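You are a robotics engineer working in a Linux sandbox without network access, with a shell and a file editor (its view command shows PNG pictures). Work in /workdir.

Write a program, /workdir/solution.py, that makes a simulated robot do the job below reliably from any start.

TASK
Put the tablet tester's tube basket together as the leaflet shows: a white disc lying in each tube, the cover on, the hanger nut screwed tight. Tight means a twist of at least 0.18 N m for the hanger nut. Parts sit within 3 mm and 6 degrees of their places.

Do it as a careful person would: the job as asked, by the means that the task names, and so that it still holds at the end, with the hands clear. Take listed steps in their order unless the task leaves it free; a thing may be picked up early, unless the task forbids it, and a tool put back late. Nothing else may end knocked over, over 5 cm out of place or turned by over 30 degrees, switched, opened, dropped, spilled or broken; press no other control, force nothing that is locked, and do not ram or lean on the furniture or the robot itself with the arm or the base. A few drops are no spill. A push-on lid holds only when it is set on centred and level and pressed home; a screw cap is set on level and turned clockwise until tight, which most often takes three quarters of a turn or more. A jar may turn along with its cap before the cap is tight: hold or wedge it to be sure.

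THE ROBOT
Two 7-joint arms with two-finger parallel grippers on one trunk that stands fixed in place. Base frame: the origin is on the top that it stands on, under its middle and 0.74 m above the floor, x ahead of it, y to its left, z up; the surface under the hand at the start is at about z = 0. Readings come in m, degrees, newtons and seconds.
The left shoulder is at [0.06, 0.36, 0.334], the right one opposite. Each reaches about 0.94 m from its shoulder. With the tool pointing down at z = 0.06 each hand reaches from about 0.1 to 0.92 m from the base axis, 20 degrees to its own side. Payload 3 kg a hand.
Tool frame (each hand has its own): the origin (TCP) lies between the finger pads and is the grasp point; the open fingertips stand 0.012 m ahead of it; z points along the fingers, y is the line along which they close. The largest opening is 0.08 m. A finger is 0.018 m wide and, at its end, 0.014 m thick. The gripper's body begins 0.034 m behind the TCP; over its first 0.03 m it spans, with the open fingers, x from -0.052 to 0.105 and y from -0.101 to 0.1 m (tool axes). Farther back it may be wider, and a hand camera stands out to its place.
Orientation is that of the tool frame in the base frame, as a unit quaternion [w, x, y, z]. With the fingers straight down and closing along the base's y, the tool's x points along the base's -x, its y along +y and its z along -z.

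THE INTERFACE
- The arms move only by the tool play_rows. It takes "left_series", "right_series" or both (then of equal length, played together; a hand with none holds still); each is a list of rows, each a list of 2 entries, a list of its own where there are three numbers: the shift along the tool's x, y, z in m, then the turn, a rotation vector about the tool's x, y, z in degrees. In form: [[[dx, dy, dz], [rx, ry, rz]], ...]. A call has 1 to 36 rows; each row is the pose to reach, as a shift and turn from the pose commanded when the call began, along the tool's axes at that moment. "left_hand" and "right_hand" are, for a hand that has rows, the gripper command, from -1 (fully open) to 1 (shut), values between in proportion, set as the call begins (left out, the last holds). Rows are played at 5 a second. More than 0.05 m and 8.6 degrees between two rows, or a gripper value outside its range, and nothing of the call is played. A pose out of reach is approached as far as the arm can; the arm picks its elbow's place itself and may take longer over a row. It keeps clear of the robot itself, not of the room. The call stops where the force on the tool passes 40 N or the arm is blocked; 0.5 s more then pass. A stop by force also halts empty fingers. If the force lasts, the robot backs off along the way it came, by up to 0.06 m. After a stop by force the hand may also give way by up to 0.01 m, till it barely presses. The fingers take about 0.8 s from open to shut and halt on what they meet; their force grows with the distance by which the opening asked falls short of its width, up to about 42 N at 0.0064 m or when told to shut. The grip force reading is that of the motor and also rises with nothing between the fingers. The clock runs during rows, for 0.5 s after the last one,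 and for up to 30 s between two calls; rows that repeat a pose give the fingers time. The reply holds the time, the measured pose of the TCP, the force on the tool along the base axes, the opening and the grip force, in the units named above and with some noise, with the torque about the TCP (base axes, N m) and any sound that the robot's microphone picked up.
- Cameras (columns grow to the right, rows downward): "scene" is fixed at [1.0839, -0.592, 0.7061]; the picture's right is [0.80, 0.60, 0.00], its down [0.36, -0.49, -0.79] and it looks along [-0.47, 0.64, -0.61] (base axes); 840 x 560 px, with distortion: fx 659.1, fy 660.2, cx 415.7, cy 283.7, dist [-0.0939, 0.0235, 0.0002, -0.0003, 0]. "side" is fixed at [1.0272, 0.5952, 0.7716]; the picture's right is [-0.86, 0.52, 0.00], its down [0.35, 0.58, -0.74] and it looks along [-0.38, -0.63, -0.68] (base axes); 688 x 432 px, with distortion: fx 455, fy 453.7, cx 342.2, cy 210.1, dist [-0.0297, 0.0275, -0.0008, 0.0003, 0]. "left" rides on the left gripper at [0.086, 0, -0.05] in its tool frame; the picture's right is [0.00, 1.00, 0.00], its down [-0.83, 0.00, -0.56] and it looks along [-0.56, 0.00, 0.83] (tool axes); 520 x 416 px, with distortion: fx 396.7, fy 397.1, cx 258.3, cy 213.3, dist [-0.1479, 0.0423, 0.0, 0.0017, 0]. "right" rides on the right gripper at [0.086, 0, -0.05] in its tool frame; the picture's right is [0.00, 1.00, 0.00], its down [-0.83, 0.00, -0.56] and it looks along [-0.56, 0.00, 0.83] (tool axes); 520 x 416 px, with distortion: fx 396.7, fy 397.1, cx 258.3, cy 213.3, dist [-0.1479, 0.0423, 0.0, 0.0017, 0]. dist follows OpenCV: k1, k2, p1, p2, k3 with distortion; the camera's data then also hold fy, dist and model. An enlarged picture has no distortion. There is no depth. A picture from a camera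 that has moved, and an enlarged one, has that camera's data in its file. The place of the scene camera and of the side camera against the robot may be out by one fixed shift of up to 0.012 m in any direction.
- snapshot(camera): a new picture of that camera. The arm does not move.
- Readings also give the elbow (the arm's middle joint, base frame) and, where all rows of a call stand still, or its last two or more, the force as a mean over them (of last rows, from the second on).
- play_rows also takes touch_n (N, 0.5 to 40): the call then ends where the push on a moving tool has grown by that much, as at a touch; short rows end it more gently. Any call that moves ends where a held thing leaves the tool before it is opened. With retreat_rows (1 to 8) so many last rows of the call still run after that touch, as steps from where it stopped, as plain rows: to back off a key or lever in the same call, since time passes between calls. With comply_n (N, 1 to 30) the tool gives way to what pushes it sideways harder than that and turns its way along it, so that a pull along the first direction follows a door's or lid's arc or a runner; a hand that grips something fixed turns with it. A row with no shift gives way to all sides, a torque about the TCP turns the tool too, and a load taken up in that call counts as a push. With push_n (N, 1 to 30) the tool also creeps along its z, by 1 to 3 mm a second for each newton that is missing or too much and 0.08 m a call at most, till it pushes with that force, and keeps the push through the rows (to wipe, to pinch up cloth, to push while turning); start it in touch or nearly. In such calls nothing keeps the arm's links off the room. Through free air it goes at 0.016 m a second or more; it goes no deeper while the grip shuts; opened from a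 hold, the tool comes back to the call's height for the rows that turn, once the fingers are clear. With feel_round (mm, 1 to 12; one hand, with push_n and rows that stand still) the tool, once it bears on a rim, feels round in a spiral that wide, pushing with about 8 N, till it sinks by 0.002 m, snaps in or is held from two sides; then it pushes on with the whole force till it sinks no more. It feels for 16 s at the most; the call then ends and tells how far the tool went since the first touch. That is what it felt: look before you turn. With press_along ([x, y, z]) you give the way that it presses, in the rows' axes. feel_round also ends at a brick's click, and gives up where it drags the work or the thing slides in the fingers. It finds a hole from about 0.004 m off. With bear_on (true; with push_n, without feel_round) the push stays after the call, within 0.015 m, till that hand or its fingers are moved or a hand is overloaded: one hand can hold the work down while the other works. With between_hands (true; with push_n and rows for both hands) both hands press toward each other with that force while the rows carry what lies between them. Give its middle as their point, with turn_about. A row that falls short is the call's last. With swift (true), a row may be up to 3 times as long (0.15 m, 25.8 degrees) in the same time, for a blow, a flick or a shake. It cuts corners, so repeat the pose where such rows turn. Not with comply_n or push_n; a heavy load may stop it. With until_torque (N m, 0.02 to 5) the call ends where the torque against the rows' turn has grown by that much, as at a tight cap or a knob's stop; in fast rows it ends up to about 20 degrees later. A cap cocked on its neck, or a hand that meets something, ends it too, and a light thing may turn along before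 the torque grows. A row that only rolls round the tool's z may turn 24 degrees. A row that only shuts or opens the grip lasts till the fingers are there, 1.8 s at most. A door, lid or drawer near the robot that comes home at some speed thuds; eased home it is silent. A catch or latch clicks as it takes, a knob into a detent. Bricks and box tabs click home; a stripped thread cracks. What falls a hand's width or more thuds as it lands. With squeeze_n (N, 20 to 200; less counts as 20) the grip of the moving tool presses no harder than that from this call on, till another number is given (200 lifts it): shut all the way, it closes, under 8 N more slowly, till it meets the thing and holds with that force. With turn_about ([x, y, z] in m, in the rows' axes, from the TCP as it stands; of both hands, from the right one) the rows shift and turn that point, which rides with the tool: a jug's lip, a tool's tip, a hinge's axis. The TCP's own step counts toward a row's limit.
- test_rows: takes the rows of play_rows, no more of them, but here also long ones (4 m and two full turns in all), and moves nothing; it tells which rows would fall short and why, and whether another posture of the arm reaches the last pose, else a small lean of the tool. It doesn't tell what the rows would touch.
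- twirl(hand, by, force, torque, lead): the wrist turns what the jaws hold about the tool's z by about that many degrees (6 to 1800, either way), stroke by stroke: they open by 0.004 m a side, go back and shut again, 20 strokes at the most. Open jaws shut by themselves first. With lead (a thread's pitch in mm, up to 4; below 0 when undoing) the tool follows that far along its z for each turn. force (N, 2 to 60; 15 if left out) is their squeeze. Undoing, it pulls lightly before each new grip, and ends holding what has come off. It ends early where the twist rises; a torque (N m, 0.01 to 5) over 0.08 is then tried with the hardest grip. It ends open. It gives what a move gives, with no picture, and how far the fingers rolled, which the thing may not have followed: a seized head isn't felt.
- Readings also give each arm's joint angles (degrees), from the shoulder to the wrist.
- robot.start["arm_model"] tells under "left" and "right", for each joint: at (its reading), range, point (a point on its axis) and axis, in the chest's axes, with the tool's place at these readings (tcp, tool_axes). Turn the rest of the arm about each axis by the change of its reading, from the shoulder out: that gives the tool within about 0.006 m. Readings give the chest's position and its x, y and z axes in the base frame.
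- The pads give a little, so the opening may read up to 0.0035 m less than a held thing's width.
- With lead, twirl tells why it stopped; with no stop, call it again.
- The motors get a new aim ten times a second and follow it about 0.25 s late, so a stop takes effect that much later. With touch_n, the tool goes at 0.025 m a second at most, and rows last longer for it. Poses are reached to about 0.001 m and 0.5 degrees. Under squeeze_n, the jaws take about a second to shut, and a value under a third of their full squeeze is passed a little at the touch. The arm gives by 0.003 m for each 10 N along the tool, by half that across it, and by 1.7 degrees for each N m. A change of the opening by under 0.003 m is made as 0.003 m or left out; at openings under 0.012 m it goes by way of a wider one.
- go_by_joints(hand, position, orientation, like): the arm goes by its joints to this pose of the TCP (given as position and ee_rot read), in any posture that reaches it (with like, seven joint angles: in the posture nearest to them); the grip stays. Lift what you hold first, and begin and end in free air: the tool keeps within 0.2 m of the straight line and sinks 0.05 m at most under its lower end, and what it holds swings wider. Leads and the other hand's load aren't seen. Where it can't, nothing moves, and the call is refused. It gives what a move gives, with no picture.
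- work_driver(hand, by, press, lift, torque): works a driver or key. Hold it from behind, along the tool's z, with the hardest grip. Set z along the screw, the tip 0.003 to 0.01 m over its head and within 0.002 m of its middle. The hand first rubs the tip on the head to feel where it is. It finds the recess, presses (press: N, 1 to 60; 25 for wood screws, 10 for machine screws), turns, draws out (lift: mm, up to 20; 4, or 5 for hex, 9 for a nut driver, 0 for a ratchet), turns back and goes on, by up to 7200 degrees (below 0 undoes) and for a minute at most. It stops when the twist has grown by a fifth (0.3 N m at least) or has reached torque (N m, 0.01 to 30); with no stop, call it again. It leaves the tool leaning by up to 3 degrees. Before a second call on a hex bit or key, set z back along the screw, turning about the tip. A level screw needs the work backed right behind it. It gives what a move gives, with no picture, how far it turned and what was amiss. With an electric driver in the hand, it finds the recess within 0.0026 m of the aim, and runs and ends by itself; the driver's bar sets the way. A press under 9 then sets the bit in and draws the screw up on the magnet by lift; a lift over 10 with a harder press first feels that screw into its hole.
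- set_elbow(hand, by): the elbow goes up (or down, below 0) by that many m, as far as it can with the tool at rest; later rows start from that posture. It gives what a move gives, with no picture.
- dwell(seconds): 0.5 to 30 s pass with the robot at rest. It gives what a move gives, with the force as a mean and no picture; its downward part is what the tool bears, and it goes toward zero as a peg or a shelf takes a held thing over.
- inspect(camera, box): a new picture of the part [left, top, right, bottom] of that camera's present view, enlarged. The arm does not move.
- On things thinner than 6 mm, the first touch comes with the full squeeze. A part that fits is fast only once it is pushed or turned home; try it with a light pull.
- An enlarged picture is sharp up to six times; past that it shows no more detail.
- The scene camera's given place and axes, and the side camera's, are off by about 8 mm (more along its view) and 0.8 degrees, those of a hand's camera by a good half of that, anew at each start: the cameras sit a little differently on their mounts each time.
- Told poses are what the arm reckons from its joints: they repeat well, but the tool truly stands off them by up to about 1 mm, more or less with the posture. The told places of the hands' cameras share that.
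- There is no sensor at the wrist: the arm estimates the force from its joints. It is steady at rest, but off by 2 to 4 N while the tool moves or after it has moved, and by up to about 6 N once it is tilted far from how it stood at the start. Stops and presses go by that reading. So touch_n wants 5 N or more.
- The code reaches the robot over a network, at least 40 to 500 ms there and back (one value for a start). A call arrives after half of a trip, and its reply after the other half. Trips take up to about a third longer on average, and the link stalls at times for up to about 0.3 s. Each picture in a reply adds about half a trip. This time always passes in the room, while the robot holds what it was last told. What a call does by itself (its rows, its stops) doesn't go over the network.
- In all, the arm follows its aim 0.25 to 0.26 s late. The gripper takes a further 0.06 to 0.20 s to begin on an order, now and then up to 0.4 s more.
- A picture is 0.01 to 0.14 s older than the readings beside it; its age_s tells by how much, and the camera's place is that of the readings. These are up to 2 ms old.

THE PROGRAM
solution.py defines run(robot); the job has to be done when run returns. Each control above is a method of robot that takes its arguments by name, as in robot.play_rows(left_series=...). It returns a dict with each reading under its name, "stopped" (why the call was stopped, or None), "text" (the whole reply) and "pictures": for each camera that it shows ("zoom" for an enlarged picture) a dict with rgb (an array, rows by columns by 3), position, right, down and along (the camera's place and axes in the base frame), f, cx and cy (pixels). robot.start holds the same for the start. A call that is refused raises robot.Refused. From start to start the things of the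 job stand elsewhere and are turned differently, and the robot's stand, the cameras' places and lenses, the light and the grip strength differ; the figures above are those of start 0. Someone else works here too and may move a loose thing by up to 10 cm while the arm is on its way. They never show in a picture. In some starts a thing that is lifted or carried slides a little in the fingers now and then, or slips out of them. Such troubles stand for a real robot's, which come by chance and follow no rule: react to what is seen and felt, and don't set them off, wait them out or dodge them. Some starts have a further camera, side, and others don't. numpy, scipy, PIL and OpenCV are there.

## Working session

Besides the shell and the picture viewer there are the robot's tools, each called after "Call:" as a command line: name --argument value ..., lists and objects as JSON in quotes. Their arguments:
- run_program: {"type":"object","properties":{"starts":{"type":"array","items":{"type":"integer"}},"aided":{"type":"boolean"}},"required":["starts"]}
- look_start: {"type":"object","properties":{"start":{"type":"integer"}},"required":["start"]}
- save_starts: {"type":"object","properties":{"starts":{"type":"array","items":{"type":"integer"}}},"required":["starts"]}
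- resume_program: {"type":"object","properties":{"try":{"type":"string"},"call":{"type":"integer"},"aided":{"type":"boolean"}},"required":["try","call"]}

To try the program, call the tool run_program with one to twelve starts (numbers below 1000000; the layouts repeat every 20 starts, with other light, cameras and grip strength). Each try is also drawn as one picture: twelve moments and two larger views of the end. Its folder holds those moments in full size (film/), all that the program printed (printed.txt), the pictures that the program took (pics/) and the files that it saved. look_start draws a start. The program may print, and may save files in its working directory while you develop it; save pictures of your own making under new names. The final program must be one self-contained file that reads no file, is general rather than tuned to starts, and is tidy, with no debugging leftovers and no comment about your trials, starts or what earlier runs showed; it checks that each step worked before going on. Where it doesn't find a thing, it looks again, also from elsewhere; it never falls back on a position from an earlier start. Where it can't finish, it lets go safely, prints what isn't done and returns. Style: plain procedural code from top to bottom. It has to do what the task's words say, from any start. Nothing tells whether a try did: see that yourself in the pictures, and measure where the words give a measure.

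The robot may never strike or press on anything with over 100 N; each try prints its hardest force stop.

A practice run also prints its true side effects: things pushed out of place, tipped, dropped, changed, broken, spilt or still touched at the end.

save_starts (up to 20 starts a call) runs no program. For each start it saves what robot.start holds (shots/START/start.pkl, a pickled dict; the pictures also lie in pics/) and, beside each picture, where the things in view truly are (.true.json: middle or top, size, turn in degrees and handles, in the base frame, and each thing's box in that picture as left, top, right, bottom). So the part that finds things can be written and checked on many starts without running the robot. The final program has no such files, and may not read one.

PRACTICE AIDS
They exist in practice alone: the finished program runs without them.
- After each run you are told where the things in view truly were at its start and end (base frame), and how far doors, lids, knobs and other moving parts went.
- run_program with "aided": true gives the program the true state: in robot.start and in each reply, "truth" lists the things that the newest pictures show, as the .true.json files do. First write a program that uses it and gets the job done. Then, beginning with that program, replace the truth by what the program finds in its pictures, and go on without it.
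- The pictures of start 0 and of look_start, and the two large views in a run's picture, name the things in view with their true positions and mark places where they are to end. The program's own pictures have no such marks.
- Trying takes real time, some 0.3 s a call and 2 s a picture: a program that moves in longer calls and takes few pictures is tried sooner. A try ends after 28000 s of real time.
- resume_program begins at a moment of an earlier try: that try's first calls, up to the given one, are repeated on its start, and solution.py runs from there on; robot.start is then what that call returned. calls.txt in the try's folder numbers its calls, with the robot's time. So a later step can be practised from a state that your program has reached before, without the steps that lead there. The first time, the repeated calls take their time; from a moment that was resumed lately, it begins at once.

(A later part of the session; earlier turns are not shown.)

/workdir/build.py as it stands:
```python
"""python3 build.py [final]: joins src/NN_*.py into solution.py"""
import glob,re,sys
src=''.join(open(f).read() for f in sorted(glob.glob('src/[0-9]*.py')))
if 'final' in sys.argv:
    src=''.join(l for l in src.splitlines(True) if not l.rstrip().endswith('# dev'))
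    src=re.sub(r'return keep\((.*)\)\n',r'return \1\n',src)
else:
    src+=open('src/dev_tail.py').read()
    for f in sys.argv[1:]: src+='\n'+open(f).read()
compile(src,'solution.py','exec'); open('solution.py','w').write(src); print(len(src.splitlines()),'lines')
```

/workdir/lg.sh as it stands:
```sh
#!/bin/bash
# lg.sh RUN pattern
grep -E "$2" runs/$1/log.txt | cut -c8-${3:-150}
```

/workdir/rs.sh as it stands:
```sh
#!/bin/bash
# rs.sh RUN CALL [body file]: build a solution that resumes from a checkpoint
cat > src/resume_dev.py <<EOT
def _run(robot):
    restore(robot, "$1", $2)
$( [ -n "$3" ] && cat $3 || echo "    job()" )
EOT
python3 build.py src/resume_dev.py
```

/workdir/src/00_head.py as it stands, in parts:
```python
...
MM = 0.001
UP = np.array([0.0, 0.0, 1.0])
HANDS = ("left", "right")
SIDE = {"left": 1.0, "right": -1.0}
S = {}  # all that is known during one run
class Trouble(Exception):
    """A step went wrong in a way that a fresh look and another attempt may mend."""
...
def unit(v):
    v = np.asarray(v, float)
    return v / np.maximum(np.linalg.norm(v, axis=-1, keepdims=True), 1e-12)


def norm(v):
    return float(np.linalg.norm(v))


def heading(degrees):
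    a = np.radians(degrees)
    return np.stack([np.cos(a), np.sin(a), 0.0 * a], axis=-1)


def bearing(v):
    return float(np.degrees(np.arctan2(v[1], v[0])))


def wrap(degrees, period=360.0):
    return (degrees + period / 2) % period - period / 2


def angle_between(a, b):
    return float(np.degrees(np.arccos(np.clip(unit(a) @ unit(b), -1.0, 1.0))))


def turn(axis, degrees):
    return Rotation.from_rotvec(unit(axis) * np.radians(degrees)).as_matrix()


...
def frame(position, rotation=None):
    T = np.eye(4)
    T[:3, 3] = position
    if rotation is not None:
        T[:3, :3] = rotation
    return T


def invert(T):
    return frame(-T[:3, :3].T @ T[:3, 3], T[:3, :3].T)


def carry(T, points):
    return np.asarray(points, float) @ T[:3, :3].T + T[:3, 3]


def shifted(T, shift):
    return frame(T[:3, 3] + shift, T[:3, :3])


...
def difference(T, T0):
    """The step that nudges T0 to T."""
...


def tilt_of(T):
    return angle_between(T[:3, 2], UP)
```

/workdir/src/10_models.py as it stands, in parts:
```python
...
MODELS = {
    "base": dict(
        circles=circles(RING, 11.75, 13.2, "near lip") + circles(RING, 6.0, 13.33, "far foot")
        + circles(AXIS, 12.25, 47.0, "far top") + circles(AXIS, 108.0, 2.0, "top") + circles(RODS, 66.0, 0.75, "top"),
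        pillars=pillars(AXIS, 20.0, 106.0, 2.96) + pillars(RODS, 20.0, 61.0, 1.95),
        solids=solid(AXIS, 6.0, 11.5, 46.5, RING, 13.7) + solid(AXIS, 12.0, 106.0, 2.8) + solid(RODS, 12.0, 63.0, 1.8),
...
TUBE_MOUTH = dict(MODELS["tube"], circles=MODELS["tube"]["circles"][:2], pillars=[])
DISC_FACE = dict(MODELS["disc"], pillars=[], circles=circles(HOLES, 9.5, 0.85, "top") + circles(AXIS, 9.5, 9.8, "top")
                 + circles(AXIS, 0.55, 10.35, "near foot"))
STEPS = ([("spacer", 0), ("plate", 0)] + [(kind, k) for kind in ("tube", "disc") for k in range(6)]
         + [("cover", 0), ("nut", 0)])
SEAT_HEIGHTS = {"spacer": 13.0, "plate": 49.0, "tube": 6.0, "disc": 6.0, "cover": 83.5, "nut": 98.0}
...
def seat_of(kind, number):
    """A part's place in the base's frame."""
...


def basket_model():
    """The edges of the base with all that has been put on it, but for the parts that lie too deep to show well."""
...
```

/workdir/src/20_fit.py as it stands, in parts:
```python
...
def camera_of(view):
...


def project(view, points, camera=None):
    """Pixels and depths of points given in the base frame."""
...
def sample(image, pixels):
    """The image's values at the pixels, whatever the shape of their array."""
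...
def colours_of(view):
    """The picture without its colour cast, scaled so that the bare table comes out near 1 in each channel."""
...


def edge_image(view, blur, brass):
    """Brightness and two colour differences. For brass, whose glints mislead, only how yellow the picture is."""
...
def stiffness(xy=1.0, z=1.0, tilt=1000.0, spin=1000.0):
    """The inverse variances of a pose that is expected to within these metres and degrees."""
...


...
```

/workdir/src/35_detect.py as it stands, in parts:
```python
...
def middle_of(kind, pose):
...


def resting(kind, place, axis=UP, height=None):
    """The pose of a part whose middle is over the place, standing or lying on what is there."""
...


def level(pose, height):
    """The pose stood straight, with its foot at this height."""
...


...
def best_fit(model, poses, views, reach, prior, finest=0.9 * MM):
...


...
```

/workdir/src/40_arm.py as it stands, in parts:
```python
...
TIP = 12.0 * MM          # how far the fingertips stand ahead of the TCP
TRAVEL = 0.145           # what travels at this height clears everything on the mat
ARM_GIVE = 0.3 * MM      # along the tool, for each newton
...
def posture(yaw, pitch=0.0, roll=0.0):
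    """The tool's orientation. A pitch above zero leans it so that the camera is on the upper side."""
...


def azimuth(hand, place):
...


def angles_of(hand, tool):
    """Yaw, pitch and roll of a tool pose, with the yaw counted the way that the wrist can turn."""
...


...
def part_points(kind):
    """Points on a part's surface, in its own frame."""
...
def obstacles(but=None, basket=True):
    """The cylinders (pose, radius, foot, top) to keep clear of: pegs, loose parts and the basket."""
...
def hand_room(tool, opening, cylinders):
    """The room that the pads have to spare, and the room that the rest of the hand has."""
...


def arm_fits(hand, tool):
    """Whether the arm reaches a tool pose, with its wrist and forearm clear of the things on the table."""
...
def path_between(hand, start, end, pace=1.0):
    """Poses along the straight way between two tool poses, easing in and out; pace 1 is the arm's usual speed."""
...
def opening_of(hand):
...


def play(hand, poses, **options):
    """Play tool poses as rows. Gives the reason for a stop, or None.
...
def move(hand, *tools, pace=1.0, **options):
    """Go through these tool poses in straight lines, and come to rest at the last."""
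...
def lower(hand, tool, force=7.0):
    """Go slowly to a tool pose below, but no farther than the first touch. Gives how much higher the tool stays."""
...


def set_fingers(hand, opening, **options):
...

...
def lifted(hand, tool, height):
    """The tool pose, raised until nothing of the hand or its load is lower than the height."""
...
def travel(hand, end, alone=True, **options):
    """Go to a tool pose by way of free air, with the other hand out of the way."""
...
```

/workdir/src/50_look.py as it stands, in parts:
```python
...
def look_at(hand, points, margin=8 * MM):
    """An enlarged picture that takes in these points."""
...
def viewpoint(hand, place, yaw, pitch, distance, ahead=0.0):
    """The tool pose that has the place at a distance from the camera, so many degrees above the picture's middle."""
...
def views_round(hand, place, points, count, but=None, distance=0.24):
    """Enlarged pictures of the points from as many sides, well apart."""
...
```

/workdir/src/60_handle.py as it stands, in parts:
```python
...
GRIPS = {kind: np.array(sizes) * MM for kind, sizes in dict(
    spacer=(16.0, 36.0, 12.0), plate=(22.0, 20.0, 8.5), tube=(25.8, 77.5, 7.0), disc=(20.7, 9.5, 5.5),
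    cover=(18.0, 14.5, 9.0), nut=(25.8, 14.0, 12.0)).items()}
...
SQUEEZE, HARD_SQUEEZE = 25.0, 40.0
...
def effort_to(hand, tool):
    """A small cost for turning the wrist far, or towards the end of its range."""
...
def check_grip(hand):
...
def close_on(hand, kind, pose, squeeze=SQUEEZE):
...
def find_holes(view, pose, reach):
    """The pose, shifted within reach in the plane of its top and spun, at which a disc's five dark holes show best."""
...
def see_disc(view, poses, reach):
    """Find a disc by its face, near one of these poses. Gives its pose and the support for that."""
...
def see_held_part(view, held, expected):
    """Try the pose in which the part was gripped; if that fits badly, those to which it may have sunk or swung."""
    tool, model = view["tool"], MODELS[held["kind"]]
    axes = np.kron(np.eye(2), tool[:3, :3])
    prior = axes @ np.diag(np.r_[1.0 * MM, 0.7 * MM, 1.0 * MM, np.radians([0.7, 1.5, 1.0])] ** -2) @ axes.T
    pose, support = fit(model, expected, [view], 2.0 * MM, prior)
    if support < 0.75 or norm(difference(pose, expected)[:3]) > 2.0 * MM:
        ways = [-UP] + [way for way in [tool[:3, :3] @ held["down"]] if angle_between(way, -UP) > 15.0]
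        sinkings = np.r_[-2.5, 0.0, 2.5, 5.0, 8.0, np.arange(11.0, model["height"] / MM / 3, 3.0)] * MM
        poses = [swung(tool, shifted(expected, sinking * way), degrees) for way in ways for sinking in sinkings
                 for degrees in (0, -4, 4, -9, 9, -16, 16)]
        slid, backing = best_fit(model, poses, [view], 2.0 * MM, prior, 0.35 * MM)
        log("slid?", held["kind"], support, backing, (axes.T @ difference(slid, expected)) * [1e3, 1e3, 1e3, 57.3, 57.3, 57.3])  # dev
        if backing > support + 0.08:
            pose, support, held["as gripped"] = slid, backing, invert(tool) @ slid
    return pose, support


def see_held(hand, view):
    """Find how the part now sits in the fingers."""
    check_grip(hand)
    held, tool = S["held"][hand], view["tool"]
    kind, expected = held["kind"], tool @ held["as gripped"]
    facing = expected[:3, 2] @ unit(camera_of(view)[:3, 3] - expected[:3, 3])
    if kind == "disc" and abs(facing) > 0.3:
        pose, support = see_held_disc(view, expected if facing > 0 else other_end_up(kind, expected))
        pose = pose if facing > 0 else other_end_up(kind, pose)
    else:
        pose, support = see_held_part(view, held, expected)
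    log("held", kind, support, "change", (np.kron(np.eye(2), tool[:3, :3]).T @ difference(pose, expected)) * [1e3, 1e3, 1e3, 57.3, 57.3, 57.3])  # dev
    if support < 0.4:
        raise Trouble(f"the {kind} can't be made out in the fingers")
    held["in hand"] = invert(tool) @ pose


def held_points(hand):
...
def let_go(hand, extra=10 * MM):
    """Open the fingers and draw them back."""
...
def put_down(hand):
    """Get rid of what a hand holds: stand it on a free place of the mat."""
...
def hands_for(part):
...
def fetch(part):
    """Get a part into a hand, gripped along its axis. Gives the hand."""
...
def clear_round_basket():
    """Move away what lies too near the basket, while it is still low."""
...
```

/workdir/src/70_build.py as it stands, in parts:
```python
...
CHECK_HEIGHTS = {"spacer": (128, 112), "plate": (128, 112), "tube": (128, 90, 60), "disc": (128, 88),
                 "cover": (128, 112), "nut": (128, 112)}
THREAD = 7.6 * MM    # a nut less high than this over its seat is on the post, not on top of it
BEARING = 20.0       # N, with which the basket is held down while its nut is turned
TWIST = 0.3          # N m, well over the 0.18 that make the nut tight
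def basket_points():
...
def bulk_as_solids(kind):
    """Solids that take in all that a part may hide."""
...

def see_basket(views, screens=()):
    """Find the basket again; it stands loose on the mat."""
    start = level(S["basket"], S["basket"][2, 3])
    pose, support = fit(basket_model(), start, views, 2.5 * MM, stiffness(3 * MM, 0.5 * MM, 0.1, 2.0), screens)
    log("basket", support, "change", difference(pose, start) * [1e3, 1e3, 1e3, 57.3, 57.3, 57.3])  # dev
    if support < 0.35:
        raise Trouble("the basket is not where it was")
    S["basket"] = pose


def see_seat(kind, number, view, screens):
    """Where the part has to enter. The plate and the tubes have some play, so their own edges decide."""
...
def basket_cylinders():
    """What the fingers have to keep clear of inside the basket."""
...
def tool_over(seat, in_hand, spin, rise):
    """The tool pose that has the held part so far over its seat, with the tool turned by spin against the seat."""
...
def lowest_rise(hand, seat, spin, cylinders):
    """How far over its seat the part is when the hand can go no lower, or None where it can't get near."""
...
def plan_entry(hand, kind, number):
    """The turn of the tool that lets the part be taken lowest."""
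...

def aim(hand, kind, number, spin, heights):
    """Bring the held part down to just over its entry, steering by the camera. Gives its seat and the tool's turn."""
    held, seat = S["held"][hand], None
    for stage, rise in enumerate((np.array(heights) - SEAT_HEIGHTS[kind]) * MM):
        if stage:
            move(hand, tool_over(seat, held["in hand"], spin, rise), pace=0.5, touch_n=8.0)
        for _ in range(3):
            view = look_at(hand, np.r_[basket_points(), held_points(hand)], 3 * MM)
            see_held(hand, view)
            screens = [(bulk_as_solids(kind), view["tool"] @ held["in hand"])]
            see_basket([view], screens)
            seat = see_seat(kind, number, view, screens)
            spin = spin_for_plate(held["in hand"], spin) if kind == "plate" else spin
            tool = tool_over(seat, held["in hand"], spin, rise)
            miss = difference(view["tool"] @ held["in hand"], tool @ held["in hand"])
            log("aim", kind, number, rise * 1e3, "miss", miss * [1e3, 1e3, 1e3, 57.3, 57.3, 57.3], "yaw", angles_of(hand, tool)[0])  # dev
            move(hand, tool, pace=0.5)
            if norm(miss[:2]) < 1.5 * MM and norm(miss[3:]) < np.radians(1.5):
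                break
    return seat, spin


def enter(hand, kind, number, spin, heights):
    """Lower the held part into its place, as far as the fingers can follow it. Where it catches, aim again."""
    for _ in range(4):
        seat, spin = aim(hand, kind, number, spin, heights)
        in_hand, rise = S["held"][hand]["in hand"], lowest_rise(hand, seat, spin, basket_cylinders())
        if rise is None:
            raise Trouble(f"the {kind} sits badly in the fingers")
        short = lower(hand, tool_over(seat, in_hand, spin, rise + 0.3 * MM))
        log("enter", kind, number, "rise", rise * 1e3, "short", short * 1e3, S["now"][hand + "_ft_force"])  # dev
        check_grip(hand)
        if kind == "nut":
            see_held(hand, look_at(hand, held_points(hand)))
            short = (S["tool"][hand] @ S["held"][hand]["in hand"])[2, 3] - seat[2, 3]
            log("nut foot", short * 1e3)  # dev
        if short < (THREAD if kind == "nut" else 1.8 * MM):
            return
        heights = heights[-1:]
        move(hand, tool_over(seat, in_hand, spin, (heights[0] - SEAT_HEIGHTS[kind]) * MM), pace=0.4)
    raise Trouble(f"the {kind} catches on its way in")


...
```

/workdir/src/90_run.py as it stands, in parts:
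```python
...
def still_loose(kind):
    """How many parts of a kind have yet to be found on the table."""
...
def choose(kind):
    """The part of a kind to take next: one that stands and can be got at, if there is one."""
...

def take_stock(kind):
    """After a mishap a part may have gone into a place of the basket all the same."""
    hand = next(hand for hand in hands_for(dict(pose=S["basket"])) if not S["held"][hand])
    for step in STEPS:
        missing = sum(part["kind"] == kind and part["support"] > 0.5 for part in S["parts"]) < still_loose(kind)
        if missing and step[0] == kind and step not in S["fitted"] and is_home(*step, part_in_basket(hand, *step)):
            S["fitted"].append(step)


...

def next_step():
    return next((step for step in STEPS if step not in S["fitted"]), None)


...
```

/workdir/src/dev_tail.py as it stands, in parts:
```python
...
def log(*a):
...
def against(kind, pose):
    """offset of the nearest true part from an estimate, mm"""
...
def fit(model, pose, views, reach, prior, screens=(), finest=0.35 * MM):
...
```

```bash
cd /workdir && python3 - <<'EOF'
p='src/70_build.py'; s=open(p).read()
a=s.index('def enter(')
s=s[:a]+'''def askew(held):
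    return angle_between(held["in hand"][:3, 2], -UP) > 6.0


def enter(hand, kind, number):
    """Lower the held part into its place, as far as the fingers can follow it. Where it catches, aim again.
    Gives whether it went in."""
    held, spin, heights = S["held"][hand], plan_entry(hand, kind, number), CHECK_HEIGHTS[kind]
    over = lambda seat, height: tool_over(seat, held["in hand"], spin, (height - SEAT_HEIGHTS[kind]) * MM)
    travel(hand, over(S["basket"] @ seat_of(kind, number), heights[0]))
    for _ in range(3):
        seat, spin = aim(hand, kind, number, spin, heights)
        rise = None if askew(held) else lowest_rise(hand, seat, spin, basket_cylinders())
        if rise is None:
            return False
        short = lower(hand, tool_over(seat, held["in hand"], spin, rise + 0.3 * MM))
        log("enter", kind, number, "rise", rise * 1e3, "short", short * 1e3, S["now"][hand + "_ft_force"])  # dev
        check_grip(hand)
        if kind in ("disc", "nut"):
            see_held(hand, look_at(hand, held_points(hand)))
            pose = S["tool"][hand] @ held["in hand"]
            log("foot", (pose[2, 3] - seat[2, 3]) * 1e3, tilt_of(pose))  # dev
            if pose[2, 3] - seat[2, 3] < DEEP_ENOUGH[kind] and tilt_of(pose) < 4.0:
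                return True
        elif short < 1.8 * MM:
            return True
        heights = heights[-1:]
        move(hand, shifted(S["aim"][hand], (over(seat, heights[0]) - S["aim"][hand])[2, 3] * UP), pace=0.4)
    return False


def view_from_above(hand, place, turned):
    """A picture of the basket from straight over a place, with the hand turned by about so much from how it is."""
    yaw = angles_of(hand, S["aim"][hand])[0] + turned
    for more in (0, 30, -30, 60, -60, 90, -90, 135, -135, 180):
        tool = viewpoint(hand, place, yaw + more, 18.0, 0.30, 16.0)
        if arm_fits(hand, tool):
            travel(hand, tool)
            return look_at(hand, basket_points(), 3 * MM)
    raise Trouble(f"the {hand} hand can't look into the tubes")


def disc_in_basket(hand, number):
    """Where a tube's disc is: flat on its bottom, stuck in its mouth, or (None) neither."""
    for turned in (0.0, 50.0):
        view = view_from_above(hand, (S["basket"] @ seat_of("disc", number))[:3, 3], turned)
        see_basket([view])
        seat = S["basket"] @ seat_of("disc", number)
        prior = stiffness(1.0 * MM, 0.3 * MM, 0.5, 5.0)
        support = fit(DISC_FACE, find_holes(view, seat, 2 * MM), [view], 0.6 * MM, prior, finest=0.25 * MM)[1]
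        log("disc at bottom", number, support, against("disc", seat))  # dev
        if support > 0.42:
            return seat
        mouth = carry(seat, 79 * MM * UP)
        if sample(colours_of(view), project(view, mouth + 4 * MM * heading(30.0 * np.arange(12)))[0]).min(axis=1).mean() > 0.0:
            leanings = [UP] + [unit(UP + slope * heading(yaw)) for slope in (0.4, 0.8, 1.3) for yaw in range(0, 360, 30)]
            pose, support = see_disc(view, [resting("disc", mouth, axis, mouth[2]) for axis in leanings], 5 * MM)
            log("disc in mouth", number, support, tilt_of(pose), against("disc", pose))  # dev
            if support > 0.55:
                views = [view] + views_round(hand, mouth, carry(pose, part_points("disc")), 2)
                pose = fit(MODELS["disc"], pose, views, 3 * MM, stiffness(2 * MM, 3 * MM, 4.0, 1.0))[0]
                log("disc measured", tilt_of(pose), against("disc", pose))  # dev
                return pose
    return None


def part_in_basket(hand, kind, number):
    """Where a part is in the basket: in its seat, caught somewhere above it, or (None) not there."""
    if kind == "disc":
        return disc_in_basket(hand, number)
    model = TUBE_MOUTH if kind == "tube" else MODELS[kind]
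    rises = np.arange(0.0, {"spacer": 62.0, "plate": 26.0, "tube": 18.0}.get(kind, 14.0), 4.0) * MM
    for again in (False, True):
        seat = S["basket"] @ seat_of(kind, number)
        points = np.r_[basket_points(), carry(shifted(seat, rises[-1] * UP), part_points(kind))]
        if again:
            views = views_round(hand, carry(seat, MODELS[kind]["height"] * UP), points, 2)
        elif norm((S["aim"][hand] - seat)[:2, 3]) < 0.03:
            move(hand, lifted(hand, S["aim"][hand], TRAVEL + 0.02 * (kind == "nut")))
            views = [look_at(hand, points, 3 * MM)]
        else:
            continue
        for view in views:
            see_basket([view], [(bulk_as_solids(kind), seat)])
            seat = S["basket"] @ seat_of(kind, number)
            pose, support = best_fit(model, [shifted(seat, rise * UP) for rise in rises], [view], 2.0 * MM,
                                     stiffness(0.7 * MM, 2 * MM, 0.1 if kind == "tube" else 1.0, 1.5), 0.35 * MM)
            log("check", kind, number, support, difference(pose, seat) * [1e3, 1e3, 1e3, 57.3, 57.3, 57.3], against(kind, seat))  # dev
            if support > 0.52:
                return pose
    return None


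def take_back(hand, kind, pose):
    """Grip a part that sticks above its seat, and draw it up."""
    (width, top, depth), options = GRIPS[kind], []
    cylinders, opening = basket_cylinders() + obstacles(basket=False), width + 7 * MM
    leaning = tilt_of(pose) > 8.0
    spot = middle_of(kind, pose) if leaning else carry(pose, (top - depth) * UP)
    for yaw in bearing(pose[:3, 2]) + (np.array([0, 180, 12, -12, 168, 192]) if leaning else np.arange(0, 360, 15)):
        for higher in np.arange(0.0, 4.0, 0.5):
            tool = frame(spot + (TIP + higher * MM) * UP, posture(yaw))
            if min(hand_room(tool, opening, cylinders)) > 0 and arm_fits(hand, tool):
                options.append((higher + effort_to(hand, tool) + leaning * abs(wrap(yaw - bearing(pose[:3, 2]), 180)), tool))
                break
    if not options:
        raise Trouble(f"the {kind} sticks where the {hand} hand can't get at it")
    tool = min(options, key=lambda option: option[0])[1]
    travel(hand, shifted(tool, 0.02 * UP), **{hand + "_hand": 1.0 - opening / 0.04})
    lower(hand, tool)
    close_on(hand, kind, pose)
    move(hand, lifted(hand, S["aim"][hand], TRAVEL), pace=0.4)
    see_held(hand, look_at(hand, held_points(hand)))


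def check_place(hand, kind, number):
    """Look at a part's place in the basket. A part that is home is noted, one that sticks is taken back.
    Gives whether there was one."""
    pose = part_in_basket(hand, kind, number)
    if pose is None:
        return False
    if pose[2, 3] - (S["basket"] @ seat_of(kind, number))[2, 3] < (DEEP_ENOUGH["nut"] if kind == "nut" else 2.5 * MM):
        S["fitted"].append((kind, number))
    else:
        take_back(hand, kind, pose)
    return True


# ---------------------------------------------------------------- the nut

def stroke(hand, degrees, **limit):
    """Turn the gripped nut clockwise, bearing down on it so that the basket can't turn along.
    Gives whether the twist ended the stroke."""
    start = S["aim"][hand]
    axis = frame((start @ S["held"][hand]["in hand"])[:3, 3])
    angles = np.r_[0.0, np.linspace(0.0, degrees, int(np.ceil(abs(degrees) / 8.0)) + 1)]
    stopped = play(hand, [axis @ frame([0, 0, 0], turn(UP, -angle)) @ invert(axis) @ start for angle in angles],
                   push_n=BEARING, **limit)
    log("stroke", bool(stopped), angles_of(hand, start)[0] - angles_of(hand, S["tool"][hand])[0], start[:3, 3] * 1e3, S["tool"][hand][:3, 3] * 1e3, S["now"][hand + "_ft_force"], S["now"][hand + "_wrist_torque"][2], opening_of(hand) * 1e3)  # dev
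    if not stopped:
        S["aim"][hand] = shifted(S["tool"][hand], -ARM_GIVE * BEARING * UP)
        play(hand, [S["tool"][hand]] * 3)
    check_grip(hand)
    return stopped is not None and "torque" in stopped


def over_nut(nut, yaw, rise=0.0):
    return frame(nut[:3, 3] + (GRIPS["nut"][1] - GRIPS["nut"][2] + TIP + rise) * UP, posture(yaw))


def stroke_range(hand):
    """The tool's yaws at which it can turn the nut, from the start of a stroke to its end."""
    seat, runs = S["basket"] @ seat_of("nut", 0), [[]]
    for yaw in azimuth(hand, seat[:3, 3]) - 45.0 * SIDE[hand] + np.arange(108.0, -109.0, -12.0):
        tool = over_nut(seat, yaw)
        if hand_room(tool, 0.04, obstacles(basket=False))[1] > 5 * MM and arm_fits(hand, tool):
            runs[-1].append(yaw)
        else:
            runs.append([])
    return max(runs, key=len)


def start_thread(hand):
    """Give the nut, which has just been set on the post, a first turn so that it stays there."""
    S["nut tried"] = True
    yaw = angles_of(hand, S["aim"][hand])[0]
    set_fingers(hand, 0.0, squeeze_n=HARD_SQUEEZE)
    stroke(hand, np.clip(yaw - min(stroke_range(hand), default=yaw), 24.0, 200.0), until_torque=TWIST)


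def ring_bearing(view, nut):
    """Which way the nut's ring stands, from the outline of its brass."""
    yaws, angles = np.arange(0.0, 180.0, 1.5), np.radians(np.arange(-50.0, 231.0, 10.0))[None, :, None]
    points = nut[:3, 3] + 35 * MM * UP + 7.4 * MM * (heading(yaws)[:, None] * np.cos(angles) + UP * np.sin(angles))
    along = UP * np.cos(angles) - heading(yaws)[:, None] * np.sin(angles)
    across, brass = unit(np.cross(along, points - camera_of(view)[:3, 3])), edge_image(view, 1.0, True)[..., 0]
    shows = sum(sign * sample(brass, project(view, points + offset * MM * across)[0]).mean(axis=1)
                for offset, sign in ((-2.7, -1), (-1.3, 1), (1.3, 1), (2.7, -1)))
    return yaws[ndimage.gaussian_filter1d(shows, 2.0, mode="wrap").argmax()]


def see_nut(hand, yaw, expected):
    """Raise the open hand, turn it to this yaw and look at the nut on its post. Gives the nut's pose, its height
    over its seat and its ring's turn against the base."""
    above = shifted(S["aim"][hand], (over_nut(expected, yaw, 0.04) - S["aim"][hand])[2, 3] * UP)
    play(hand, path_between(hand, S["aim"][hand], above, 0.6) + [above])
    move(hand, over_nut(expected, yaw, 0.04), pace=1.3)
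    view = look_at(hand, np.r_[basket_points(), carry(expected, part_points("nut"))], 3 * MM)
    see_basket([view], [(bulk_as_solids("nut"), expected)])
    seat = S["basket"] @ seat_of("nut", 0)
    poses = [frame(np.r_[seat[:2, 3], expected[2, 3] + rise * MM]) for rise in (0, -3, 3)]
    pose, support = best_fit(MODELS["nut"], poses, [view], 2.0 * MM, stiffness(0.3 * MM, 2 * MM, 0.2, 1.0), 0.35 * MM)
    ring = ring_bearing(view, pose) - bearing(seat[:3, 0])
    log("nut on post", support, pose[:3, 3] * 1e3, "rise", (pose[2, 3] - seat[2, 3]) * 1e3, "ring", ring % 180, "base", bearing(seat[:3, 0]), against("nut", pose), [t["yaw"] for t in S.get("dev truth") or [] if t["name"][-3:] in ("ase", "nut")])  # dev
    if support < 0.45:
        raise Trouble("the nut is not on its post")
    return pose, pose[2, 3] - seat[2, 3], ring


def turn_nut(hand, nut, yaw, degrees, squeeze, **limit):
    """One stroke: down till the palm rests on the ring, so that the push can't slide the fingers; grip, turn, let go."""
    move(hand, over_nut(nut, yaw, 4 * MM), pace=0.6)
    lower(hand, over_nut(nut, yaw, -6 * MM), 6.0)
    try:
        close_on(hand, "nut", nut, squeeze)
        return stroke(hand, degrees, **limit)
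    finally:
        S["held"][hand] = None
        set_fingers(hand, GRIPS["nut"][0] + 14 * MM)


def screw_tight():
    """Screw the nut down, stroke by stroke, until it is on its seat and the pads slip round it without turning it."""
    hand = max(hands_for(dict(pose=S["basket"])), key=lambda hand: len(stroke_range(hand)))
    yaws = stroke_range(hand)
    if len(yaws) < 7:
        raise Trouble("no hand has room to turn the nut")
    nut = shifted(S["basket"] @ seat_of("nut", 0), 3 * MM * UP)
    travel(hand, over_nut(nut, yaws[0], 0.04), **{hand + "_hand": 1.0 - (GRIPS["nut"][0] + 14 * MM) / 0.04})
    nut, gap, ring = see_nut(hand, yaws[0], nut)
    for _ in range(int(3600 / (yaws[0] - yaws[-1])) + 3):
        before = gap
        twisted = turn_nut(hand, nut, yaws[0], yaws[0] - yaws[-1], HARD_SQUEEZE, until_torque=TWIST)
        nut, gap, ring = see_nut(hand, yaws[0], nut)
        if gap < 1.2 * MM and (twisted or before < 1.2 * MM):
            before = ring
            turn_nut(hand, nut, yaws[0], 72.0, SQUEEZE)
            nut, gap, ring = see_nut(hand, yaws[0], nut)
            if abs(wrap(ring - before, 180.0)) < 30.0:
                S["tight"] = True
                return
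    raise Trouble("the nut does not get tight")
'''
s=s.replace('''THREAD = 7.6 * MM    # a nut less high than this over its seat is on the post, not on top of it
''','''# Less high than this over its seat, a disc is in its tube's mouth and the nut is on the post, not on top of them.
DEEP_ENOUGH = {"disc": 76.0 * MM, "nut": 7.6 * MM}
''')
s=s.replace('''            view = look_at(hand, np.r_[basket_points(), held_points(hand)], 3 * MM)
            see_held(hand, view)
            screens = [(bulk_as_solids(kind), view["tool"] @ held["in hand"])]
            see_basket([view], screens)
            seat = see_seat(kind, number, view, screens)
''','''            view = whole = look_at(hand, np.r_[basket_points(), held_points(hand)], 3 * MM)
            if kind == "disc" and stage:
                view = look_at(hand, np.r_[held_points(hand), held_points(hand) - 0.015 * UP])
            see_held(hand, view)
            screens = [(bulk_as_solids(kind), view["tool"] @ held["in hand"])]
            see_basket([whole], screens)
            seat = see_seat(kind, number, view, screens)
            if askew(held):
                return seat, spin
''')
a=s.index('def askew('); b=s.index('def enter(')
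askew=s[a:b]; s=s[:a]+s[b:]; s=s.replace('def aim(',askew+'def aim(')
open(p,'w').write(s)

p='src/60_handle.py'; s=open(p).read()
s=s.replace('''                 for degrees in (0, -4, 4, -9, 9, -16, 16)]
''','''                 for degrees in (0, -4, 4, -9, 9, -16, 16)]
        if held["kind"] == "plate":
            poses = [pose @ frame([0, 0, 0], turn(UP, spin)) for pose in poses[7:28:7] for spin in range(-9, 10, 3)] + poses
''')
s=s.replace('''    if support < 0.4:
        raise Trouble(f"the {kind} can't be made out''','''    if support < (0.55 if kind == "disc" and abs(facing) > 0.3 else 0.4):
        raise Trouble(f"the {kind} can't be made out''')
open(p,'w').write(s)

p='src/90_run.py'; s=open(p).read()
a=s.index('def take_stock('); b=s.index('def next_step(')
s=s[:a]+'''def holder():
    return next((hand for hand in HANDS if S["held"][hand]), None)


def take_stock(kind):
    """After a mishap a part may have gone into a place of the basket all the same."""
    hand = next(hand for hand in hands_for(dict(pose=S["basket"])) if not S["held"][hand])
    for step in STEPS:
        missing = sum(part["kind"] == kind and part["support"] > 0.5 for part in S["parts"]) < still_loose(kind)
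        if missing and step[0] == kind and step not in S["fitted"] and not holder():
            check_place(hand, *step)


def fit_part(kind, number, mishaps):
    """Get a part of this kind, unless a hand still holds one well, and put it in its place."""
    doubtful = mishaps > 1
    for _ in range(3):
        hand = holder()
        if hand and (doubtful or S["held"][hand]["kind"] != kind or askew(S["held"][hand])):
            put_down(hand)
        if kind == "plate" and not holder() and mishaps < 3:
            clear_round_basket()
        hand = holder() or fetch(choose(kind))
        doubtful = not enter(hand, kind, number)
        if doubtful:
            continue
        if kind == "nut":
            start_thread(hand)
        let_go(hand, 7 * MM)
        if not check_place(hand, kind, number):
            raise Trouble(f"the {kind} is not in the basket")
        if (kind, number) in S["fitted"]:
            return
    raise Trouble(f"the {kind} does not go home")


'''+s[b:]
open(p,'w').write(s)
EOF
cat > src/b1.txt <<'EOF'
    hand = "right"; yaws = stroke_range(hand)
    nut = S["basket"] @ seat_of("nut", 0)
    nut = frame(nut[:3, 3])
    import types
    def one(deg, sq, **limit):
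        nonlocal nut
        yaw = yaws[0] if deg > 0 else yaws[0] + deg
        if deg < 0: move(hand, over_nut(nut, yaw, 0.04), pace=1.3)
        b0 = bearing(S["basket"][:3, 0])
        tw = turn_nut(hand, nut, yaw, deg, sq, **limit)
        went = yaw - angles_of(hand, S["tool"][hand])[0]
        nut, gap, ring = see_nut(hand, yaws[0], nut)
        log("TRIAL", deg, sq, limit, "->", tw, went, "ring", ring % 180, "gap", gap * 1e3, "base turned", bearing(S["basket"][:3, 0]) - b0, [t["yaw"] for t in S.get("dev truth") or [] if t["name"][-3:] in ("ase", "nut")])
        return ring
    nut, gap, ring = see_nut(hand, yaws[0], nut)
    one(200, 21.0, until_torque=0.3)
    r0 = one(72, 21.0)
    for sq, tq in ((21, 0), (25, 0), (30, 0), (40, 0), (21, .2), (21, .3), (21, .4), (21, .5), (21, .6), (40, .3), (40, .4), (40, .5), (40, .6), (40, .8), (40, 1.0)):
        r = one(-72, 40.0)
        one(round(wrap(r - r0 - 45, 180) + 45 + 48), float(sq), **(dict(until_torque=tq) if tq else {}))
EOF
./rs.sh 026_start45 498 src/b1.txt
```

```text
2174 lines
```

Call:
resume_program --try "026_start45" --call 498 --aided true

```text
start 45: the program ran to its end; ended at 940 s after 30 calls; force stops 0; side effects: none; picture: runs/028_start45/film.png
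truly, at the start (base frame, m): basket base middle [0.579, -0.011, 0.063], turned 7.0 degrees; basket spacer middle [0.656, 0.009, 0.027], turned -165.0 degrees; basket guide plate middle [0.684, 0.175, 0.019], turned 138.0 degrees; basket tube middle [0.703, -0.26, 0.048], turned 16.0 degrees; basket disc middle [0.598, 0.356, 0.014], turned -89.0 degrees; basket tube middle [0.664, -0.116, 0.048], turned 90.0 degrees; basket disc middle [0.646, 0.08, 0.014], turned -53.0 degrees; basket tube middle [0.461, -0.031, 0.048], turned -18.0 degrees; basket disc middle [0.72, 0.3, 0.014], turned 145.0 degrees; basket tube middle [0.462, -0.32, 0.048], turned 98.0 degrees; basket disc middle [0.63, 0.27, 0.014], turned -86.0 degrees; basket tube middle [0.564, -0.106, 0.048], turned -62.0 degrees; basket disc middle [0.503, 0.082, 0.014], turned 101.0 degrees; basket tube middle [0.704, 0.043, 0.048], turned -136.0 degrees; basket disc middle [0.488, 0.38, 0.014], turned -146.0 degrees; basket cover middle [0.464, 0.267, 0.016], turned 67.0 degrees
truly, at the end (base frame, m): basket base middle [0.592, 0.0, 0.063], turned 9.0 degrees; basket spacer middle [0.592, 0.0, 0.04], turned -111.0 degrees; basket guide plate middle [0.592, 0.0, 0.068], turned 129.0 degrees; basket tube middle [0.611, -0.024, 0.054], turned 70.0 degrees; basket disc middle [0.573, 0.024, 0.02], turned -93.0 degrees; basket tube middle [0.623, 0.005, 0.054], turned 69.0 degrees; basket disc middle [0.603, 0.029, 0.02], turned -45.0 degrees; basket tube middle [0.603, 0.029, 0.054], turned 36.0 degrees; basket disc middle [0.581, -0.029, 0.02], turned 154.0 degrees; basket tube middle [0.561, -0.004, 0.054], turned 92.0 degrees; basket disc middle [0.623, 0.005, 0.02], turned -107.0 degrees; basket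 tube middle [0.573, 0.024, 0.054], turned -99.0 degrees; basket tube middle [0.581, -0.029, 0.054], turned -142.0 degrees; basket disc middle [0.612, -0.024, 0.02], turned -140.0 degrees; basket cover middle [0.592, 0.0, 0.1], turned 76.0 degrees; hanger nut middle [0.592, 0.0, 0.129], turned 143.0 degrees
], [(bulk_as_solids("nut"), expected)])
    ~~~~~~~~~~^^^^^^^^^^^^^^^^^^^^^^^^^^^^^^^^^^^^^^^^^^^^^
  File "solution.py", line 1588, in see_basket
    raise Trouble("the basket is not where it was")
<run_path>.Trouble: the basket is not where it was
```

```bash
cd /workdir && ./lg.sh 028_start45 "TRIAL|stroke|basket|nut on" 200 | head -20; python3 dv.py 028_start45 0 1 -1
```

```text
c501 v0 basket 0.77 change [0.33 0.40 -0.08 0.01 -0.00 -0.32]
c501 v0 nut on post 0.92 [587.10 -3.94 106.75] rise -0.12 ring 47.19 base 0.81 true-est [-0.09 -0.06 0.25] true tilt 0 [1.00 -135.00]
c505 v0 stroke True 131.70 [588.26 -4.42 117.14] [587.60 -4.00 116.70] [0.20 -1.50 0.80] -0.10 24.80
c509 v1 basket 0.75 change [0.67 0.15 -0.06 0.01 -0.01 0.11]
c509 v1 nut on post 0.97 [587.85 -3.85 106.56] rise -0.24 ring 98.09 base 0.91 true-est [0.15 0.85 0.44] true tilt 0 [1.00 100.00]
c509 v1 TRIAL 200 21.00 {'until_torque': 0.3} -> True 131.82 ring 98.09 gap -0.24 base turned 0.11 [1.00 100.00]
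c513 v1 stroke False 71.45 [588.09 -3.54 115.77] [589.70 -2.60 116.40] [-1.40 0.00 21.30] 0.17 25.20
c518 v2 basket 0.59 change [1.87 1.07 0.02 -0.00 -0.01 -0.70]
c518 v2 nut on post 0.92 [589.70 -2.77 106.63] rise -0.18 ring 76.29 base 0.21 true-est [-0.70 0.77 0.37] true tilt 0 [-5.00 72.00]
c518 v2 TRIAL 72 21.00 {} -> False 71.94 ring 76.29 gap -0.18 base turned -0.70 [-5.00 72.00]
c523 v2 stroke False -71.60 [589.87 -2.54 116.70] [592.40 0.10 116.20] [2.20 2.20 19.40] -0.20 24.80
c528 v3 basket 0.24 change [1.15 1.31 -0.02 0.00 -0.00 0.57]
_basket([view], [(bulk_as_solids("nut"), expected)])
"solution.py", line 1588, in see_basket
se Trouble("the basket is not where it was")
th>.Trouble: the basket is not where it was
```

View /workdir/v/a.png

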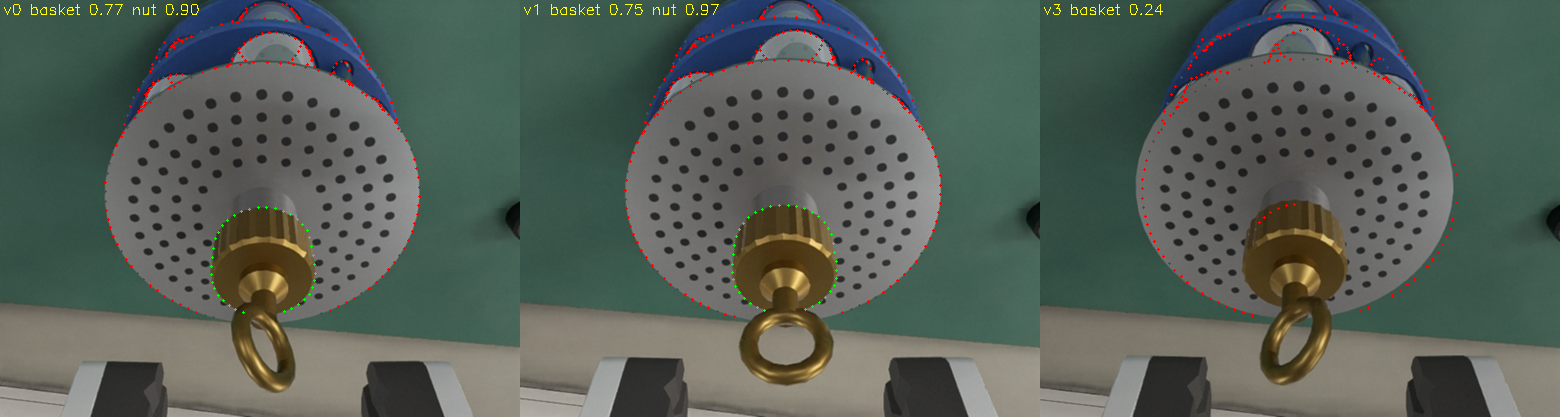

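```bash
cd /workdir && python3 - <<'EOF'
p='src/70_build.py'; s=open(p).read()
s=s.replace('''def see_basket(views, screens=()):
    """Find the basket again; it stands loose on the mat."""
    start = level(S["basket"], S["basket"][2, 3])
    pose, support = fit(basket_model(), start, views, 2.5 * MM, stiffness(3 * MM, 0.5 * MM, 0.1, 2.0), screens)
''','''def see_basket(views, screens=(), spins=(0.0,)):
    """Find the basket again; it stands loose on the mat."""
    start, model, prior = level(S["basket"], S["basket"][2, 3]), basket_model(), stiffness(3 * MM, 0.5 * MM, 0.1, 2.0)
    for reach in (2.5 * MM, 6 * MM):
        pose, support = max((fit(model, start @ frame([0, 0, 0], turn(UP, spin)), views, reach, prior, screens)
                             for spin in spins), key=lambda found: found[1])
        if support > 0.5:
            break
        spins = (*spins, -8.0, -4.0, 4.0, 8.0)
''')
s=s.replace('''    see_basket([view], [(bulk_as_solids("nut"), expected)])
    seat = S["basket"] @ seat_of("nut", 0)
''','''    see_basket([view], [(bulk_as_solids("nut"), expected)], SPINS)
    seat = S["basket"] @ seat_of("nut", 0)
''')
s=s.replace('''BEARING = 20.0''','''SPINS = np.arange(20.0, -41.0, -4.0)
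BEARING = 20.0''')
s=s.replace('''        close_on(hand, "nut", nut, squeeze)
        return stroke(hand, degrees, **limit)
''','''        close_on(hand, "nut", nut, squeeze)
        twisted = stroke(hand, degrees, **limit)
        nut[:2, 3] = S["basket"][:2, 3] = S["tool"][hand][:2, 3]
        return twisted
''')
open(p,'w').write(s)
EOF
cat > src/b1.txt <<'EOF'
    global BEARING
    hand = "right"; yaws = stroke_range(hand)
    nut = S["basket"] @ seat_of("nut", 0)
    nut = frame(nut[:3, 3])
    def one(deg, sq, **limit):
        nonlocal nut
        yaw = yaws[0] if deg > 0 else yaws[0] + deg
        if deg < 0: move(hand, over_nut(nut, yaw, 0.04), pace=1.3)
        b0 = S["basket"].copy()
        tw = turn_nut(hand, nut, yaw, deg, sq, **limit)
        went = yaw - angles_of(hand, S["tool"][hand])[0]
        nut, gap, ring = see_nut(hand, yaws[0], nut)
        T = {t["name"][-3:]: t["yaw"] for t in S.get("dev truth") or []}
        log("TRIAL", deg, sq, BEARING, limit.get("until_torque"), "->", tw, went, "ring", ring % 180, "true", (T.get("nut", 0) - T.get("ase", 0)) % 180, "base", bearing(S["basket"][:3, 0]), T.get("ase"), "moved", norm((S["basket"] - b0)[:2, 3]) * 1e3)
        return ring
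    nut, gap, ring = see_nut(hand, yaws[0], nut)
    one(110, 21.0)
    for sq, tq, push in ((21, 0, 20), (21, 0, 28), (30, 0, 28), (40, 0, 28), (21, .2, 28), (21, .3, 28), (21, .4, 28), (21, .5, 28), (21, .6, 28), (21, .8, 28), (40, .4, 28), (40, .6, 28), (40, .8, 28), (40, .3, 20), (40, .4, 20), (40, .5, 20), (40, .6, 20)):
        BEARING = float(push)
        one(round(wrap(ring - 120, 180) + 120 - 35) if 0 else 90, float(sq), **(dict(until_torque=tq) if tq else {}))
        BEARING = 28.0
        ring = nut_ring = see_nut(hand, yaws[0], nut)[2]
        for _ in range(2):
            back = 125 - (wrap(ring - 90, 180) + 90)
            if back > 8: ring = one(-round(back), 40.0)
EOF
./rs.sh 026_start45 498 src/b1.txt
```

```text
2187 lines
```

Call:
resume_program --try "026_start45" --call 498 --aided true

```text
start 45: the program ran to its end; ended at 1657 s after 495 calls; force stops 0; side effects: none; picture: runs/029_start45/film.png
truly, at the start (base frame, m): basket base middle [0.579, -0.011, 0.063], turned 7.0 degrees; basket spacer middle [0.656, 0.009, 0.027], turned -165.0 degrees; basket guide plate middle [0.684, 0.175, 0.019], turned 138.0 degrees; basket tube middle [0.703, -0.26, 0.048], turned 16.0 degrees; basket disc middle [0.598, 0.356, 0.014], turned -89.0 degrees; basket tube middle [0.664, -0.116, 0.048], turned 90.0 degrees; basket disc middle [0.646, 0.08, 0.014], turned -53.0 degrees; basket tube middle [0.461, -0.031, 0.048], turned -18.0 degrees; basket disc middle [0.72, 0.3, 0.014], turned 145.0 degrees; basket tube middle [0.462, -0.32, 0.048], turned 98.0 degrees; basket disc middle [0.63, 0.27, 0.014], turned -86.0 degrees; basket tube middle [0.564, -0.106, 0.048], turned -62.0 degrees; basket disc middle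 [0.503, 0.082, 0.014], turned 101.0 degrees; basket tube middle [0.704, 0.043, 0.048], turned -136.0 degrees; basket disc middle [0.488, 0.38, 0.014], turned -146.0 degrees; basket cover middle [0.464, 0.267, 0.016], turned 67.0 degrees
truly, at the end (base frame, m): basket base middle [0.659, 0.055, 0.063], turned 18.0 degrees; basket spacer middle [0.659, 0.056, 0.04], turned -102.0 degrees; basket guide plate middle [0.659, 0.056, 0.068], turned 138.0 degrees; basket tube middle [0.682, 0.034, 0.054], turned 79.0 degrees; basket disc middle [0.636, 0.075, 0.02], turned -83.0 degrees; basket tube middle [0.688, 0.065, 0.054], turned 78.0 degrees; basket disc middle [0.665, 0.085, 0.02], turned -35.0 degrees; basket tube middle [0.665, 0.086, 0.054], turned 45.0 degrees; basket disc middle [0.652, 0.025, 0.02], turned 164.0 degrees; basket tube middle [0.629, 0.046, 0.054], turned 102.0 degrees; basket disc middle [0.689, 0.065, 0.02], turned -98.0 degrees; basket tube middle [0.636, 0.076, 0.054], turned -89.0 degrees; basket tube middle [0.652, 0.025, 0.054], turned -133.0 degrees; basket disc middle [0.682, 0.035, 0.02], turned -131.0 degrees; basket cover middle [0.659, 0.055, 0.1], turned 85.0 degrees; hanger nut middle [0.659, 0.055, 0.129], turned 144.0 degrees
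```

```bash
cd /workdir && ./lg.sh 029_start45 "TRIAL|Trouble" 200 | cut -d' ' -f4-
```

```text
110 21.00 20.00 None -> False 109.92 ring 110.49 true 116.00 base 0.51 1.00 moved 0.52
90 21.00 20.00 None -> False 89.71 ring 84.55 true 79.00 base -5.05 -5.00 moved 2.61
-40 40.00 28.00 None -> False -40.11 ring 102.74 true 109.00 base 3.76 4.00 moved 4.12
-22 40.00 28.00 None -> False -22.11 ring 126.58 true 131.00 base 3.92 4.00 moved 0.60
90 21.00 28.00 None -> False 89.71 ring 74.06 true 69.00 base -2.06 -2.00 moved 4.16
-51 40.00 28.00 None -> False -50.76 ring 97.55 true 103.00 base 8.95 9.00 moved 3.86
-27 40.00 28.00 None -> False -26.76 ring 125.73 true 130.00 base 9.27 9.00 moved 0.83
90 30.00 28.00 None -> False 89.78 ring 65.04 true 62.00 base -6.54 -7.00 moved 4.92
-60 40.00 28.00 None -> False -59.76 ring 101.12 true 108.00 base 3.88 4.00 moved 4.13
-24 40.00 28.00 None -> False -23.76 ring 126.55 true 132.00 base 3.95 4.00 moved 0.49
90 40.00 28.00 None -> False 88.98 ring 61.58 true 57.00 base -3.08 -3.00 moved 4.56
-64 40.00 28.00 None -> False -63.65 ring 100.64 true 107.00 base 4.36 4.00 moved 4.14
-24 40.00 28.00 None -> False -23.65 ring 125.74 true 130.00 base 4.76 5.00 moved 0.37
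90 21.00 28.00 0.20 -> True 13.19 ring 111.76 true 118.00 base 6.74 7.00 moved 0.44
-12 40.00 28.00 None -> False -11.88 ring 124.97 true 130.00 base 7.03 7.00 moved 0.37
90 21.00 28.00 0.30 -> True 19.29 ring 107.27 true 113.00 base 8.23 8.00 moved 0.17
-18 40.00 28.00 None -> False -17.88 ring 126.46 true 130.00 base 8.54 9.00 moved 0.18
90 21.00 28.00 0.40 -> True 58.08 ring 82.06 true 77.00 base 7.94 8.00 moved 1.84
-43 40.00 28.00 None -> False -42.76 ring 112.94 true 117.00 base 8.56 9.00 moved 0.43
-12 40.00 28.00 None -> False -12.22 ring 126.25 true 130.00 base 8.75 9.00 moved 0.40
90 21.00 28.00 0.50 -> True 74.42 ring 68.99 true 64.00 base 4.51 5.00 moved 4.20
-56 40.00 28.00 None -> False -55.76 ring 94.80 true 102.00 base 10.20 10.00 moved 3.92
-30 40.00 28.00 None -> False -29.65 ring 127.65 true 131.00 base 10.35 10.00 moved 0.58
90 21.00 28.00 0.60 -> False 89.95 ring 79.98 true 75.00 base 4.02 4.00 moved 4.84
-45 40.00 28.00 None -> False -44.99 ring 92.42 true 99.00 base 14.08 14.00 moved 4.97
-33 40.00 28.00 None -> False -32.88 ring 125.09 true 130.00 base 14.41 14.00 moved 0.51
90 21.00 28.00 0.80 -> False 89.71 ring 77.11 true 72.00 base 9.89 10.00 moved 2.99
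-48 40.00 28.00 None -> False -47.88 ring 110.14 true 115.00 base 14.36 14.00 moved 2.97
-15 40.00 28.00 None -> False -15.22 ring 125.21 true 130.00 base 14.29 14.00 moved 0.18
90 40.00 28.00 0.40 -> True 38.94 ring 88.52 true 93.00 base 11.98 12.00 moved 2.95
-37 40.00 28.00 None -> False -36.88 ring 124.17 true 129.00 base 12.33 12.00 moved 0.60
90 40.00 28.00 0.60 -> True 77.47 ring 62.19 true 58.00 base 8.31 8.00 moved 3.72
-63 40.00 28.00 None -> False -62.65 ring 88.34 true 93.00 base 18.16 18.00 moved 4.53
-37 40.00 28.00 None -> False -36.76 ring 122.57 true 127.00 base 18.43 18.00 moved 0.55
90 40.00 28.00 0.80 -> True 83.77 ring 57.80 true 54.00 base 6.70 7.00 moved 4.23
-67 40.00 28.00 None -> False -66.76 ring 86.88 true 93.00 base 18.12 18.00 moved 4.39
-38 40.00 28.00 None -> False -37.88 ring 125.39 true 129.00 base 18.61 19.00 moved 0.44
90 40.00 20.00 0.30 -> True 50.80 ring 79.77 true 79.00 base 17.73 18.00 moved 1.25
-45 40.00 28.00 None -> False -44.88 ring 118.43 true 123.00 base 18.07 18.00 moved 0.13
90 40.00 20.00 0.40 -> True 29.60 ring 87.10 true 92.00 base 19.40 20.00 moved 2.39
-38 40.00 28.00 None -> False -37.76 ring 125.81 true 129.00 base 19.69 20.00 moved 0.82
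90 40.00 20.00 0.50 -> True 68.09 ring 72.66 true 68.00 base 14.34 14.00 moved 1.98
-54 40.00 28.00 None -> False -53.88 ring 115.38 true 120.00 base 15.12 15.00 moved 1.06
-10 40.00 28.00 None -> False -10.34 ring 125.86 true 130.00 base 15.14 15.00 moved 0.26
90 40.00 20.00 0.60 -> True 71.68 ring 69.21 true 64.00 base 8.79 9.00 moved 2.97
-56 40.00 28.00 None -> False -55.76 ring 88.87 true 94.00 base 17.63 18.00 moved 3.79
-36 40.00 28.00 None -> False -35.88 ring 121.67 true 126.00 base 17.83 18.00 moved 0.59
```

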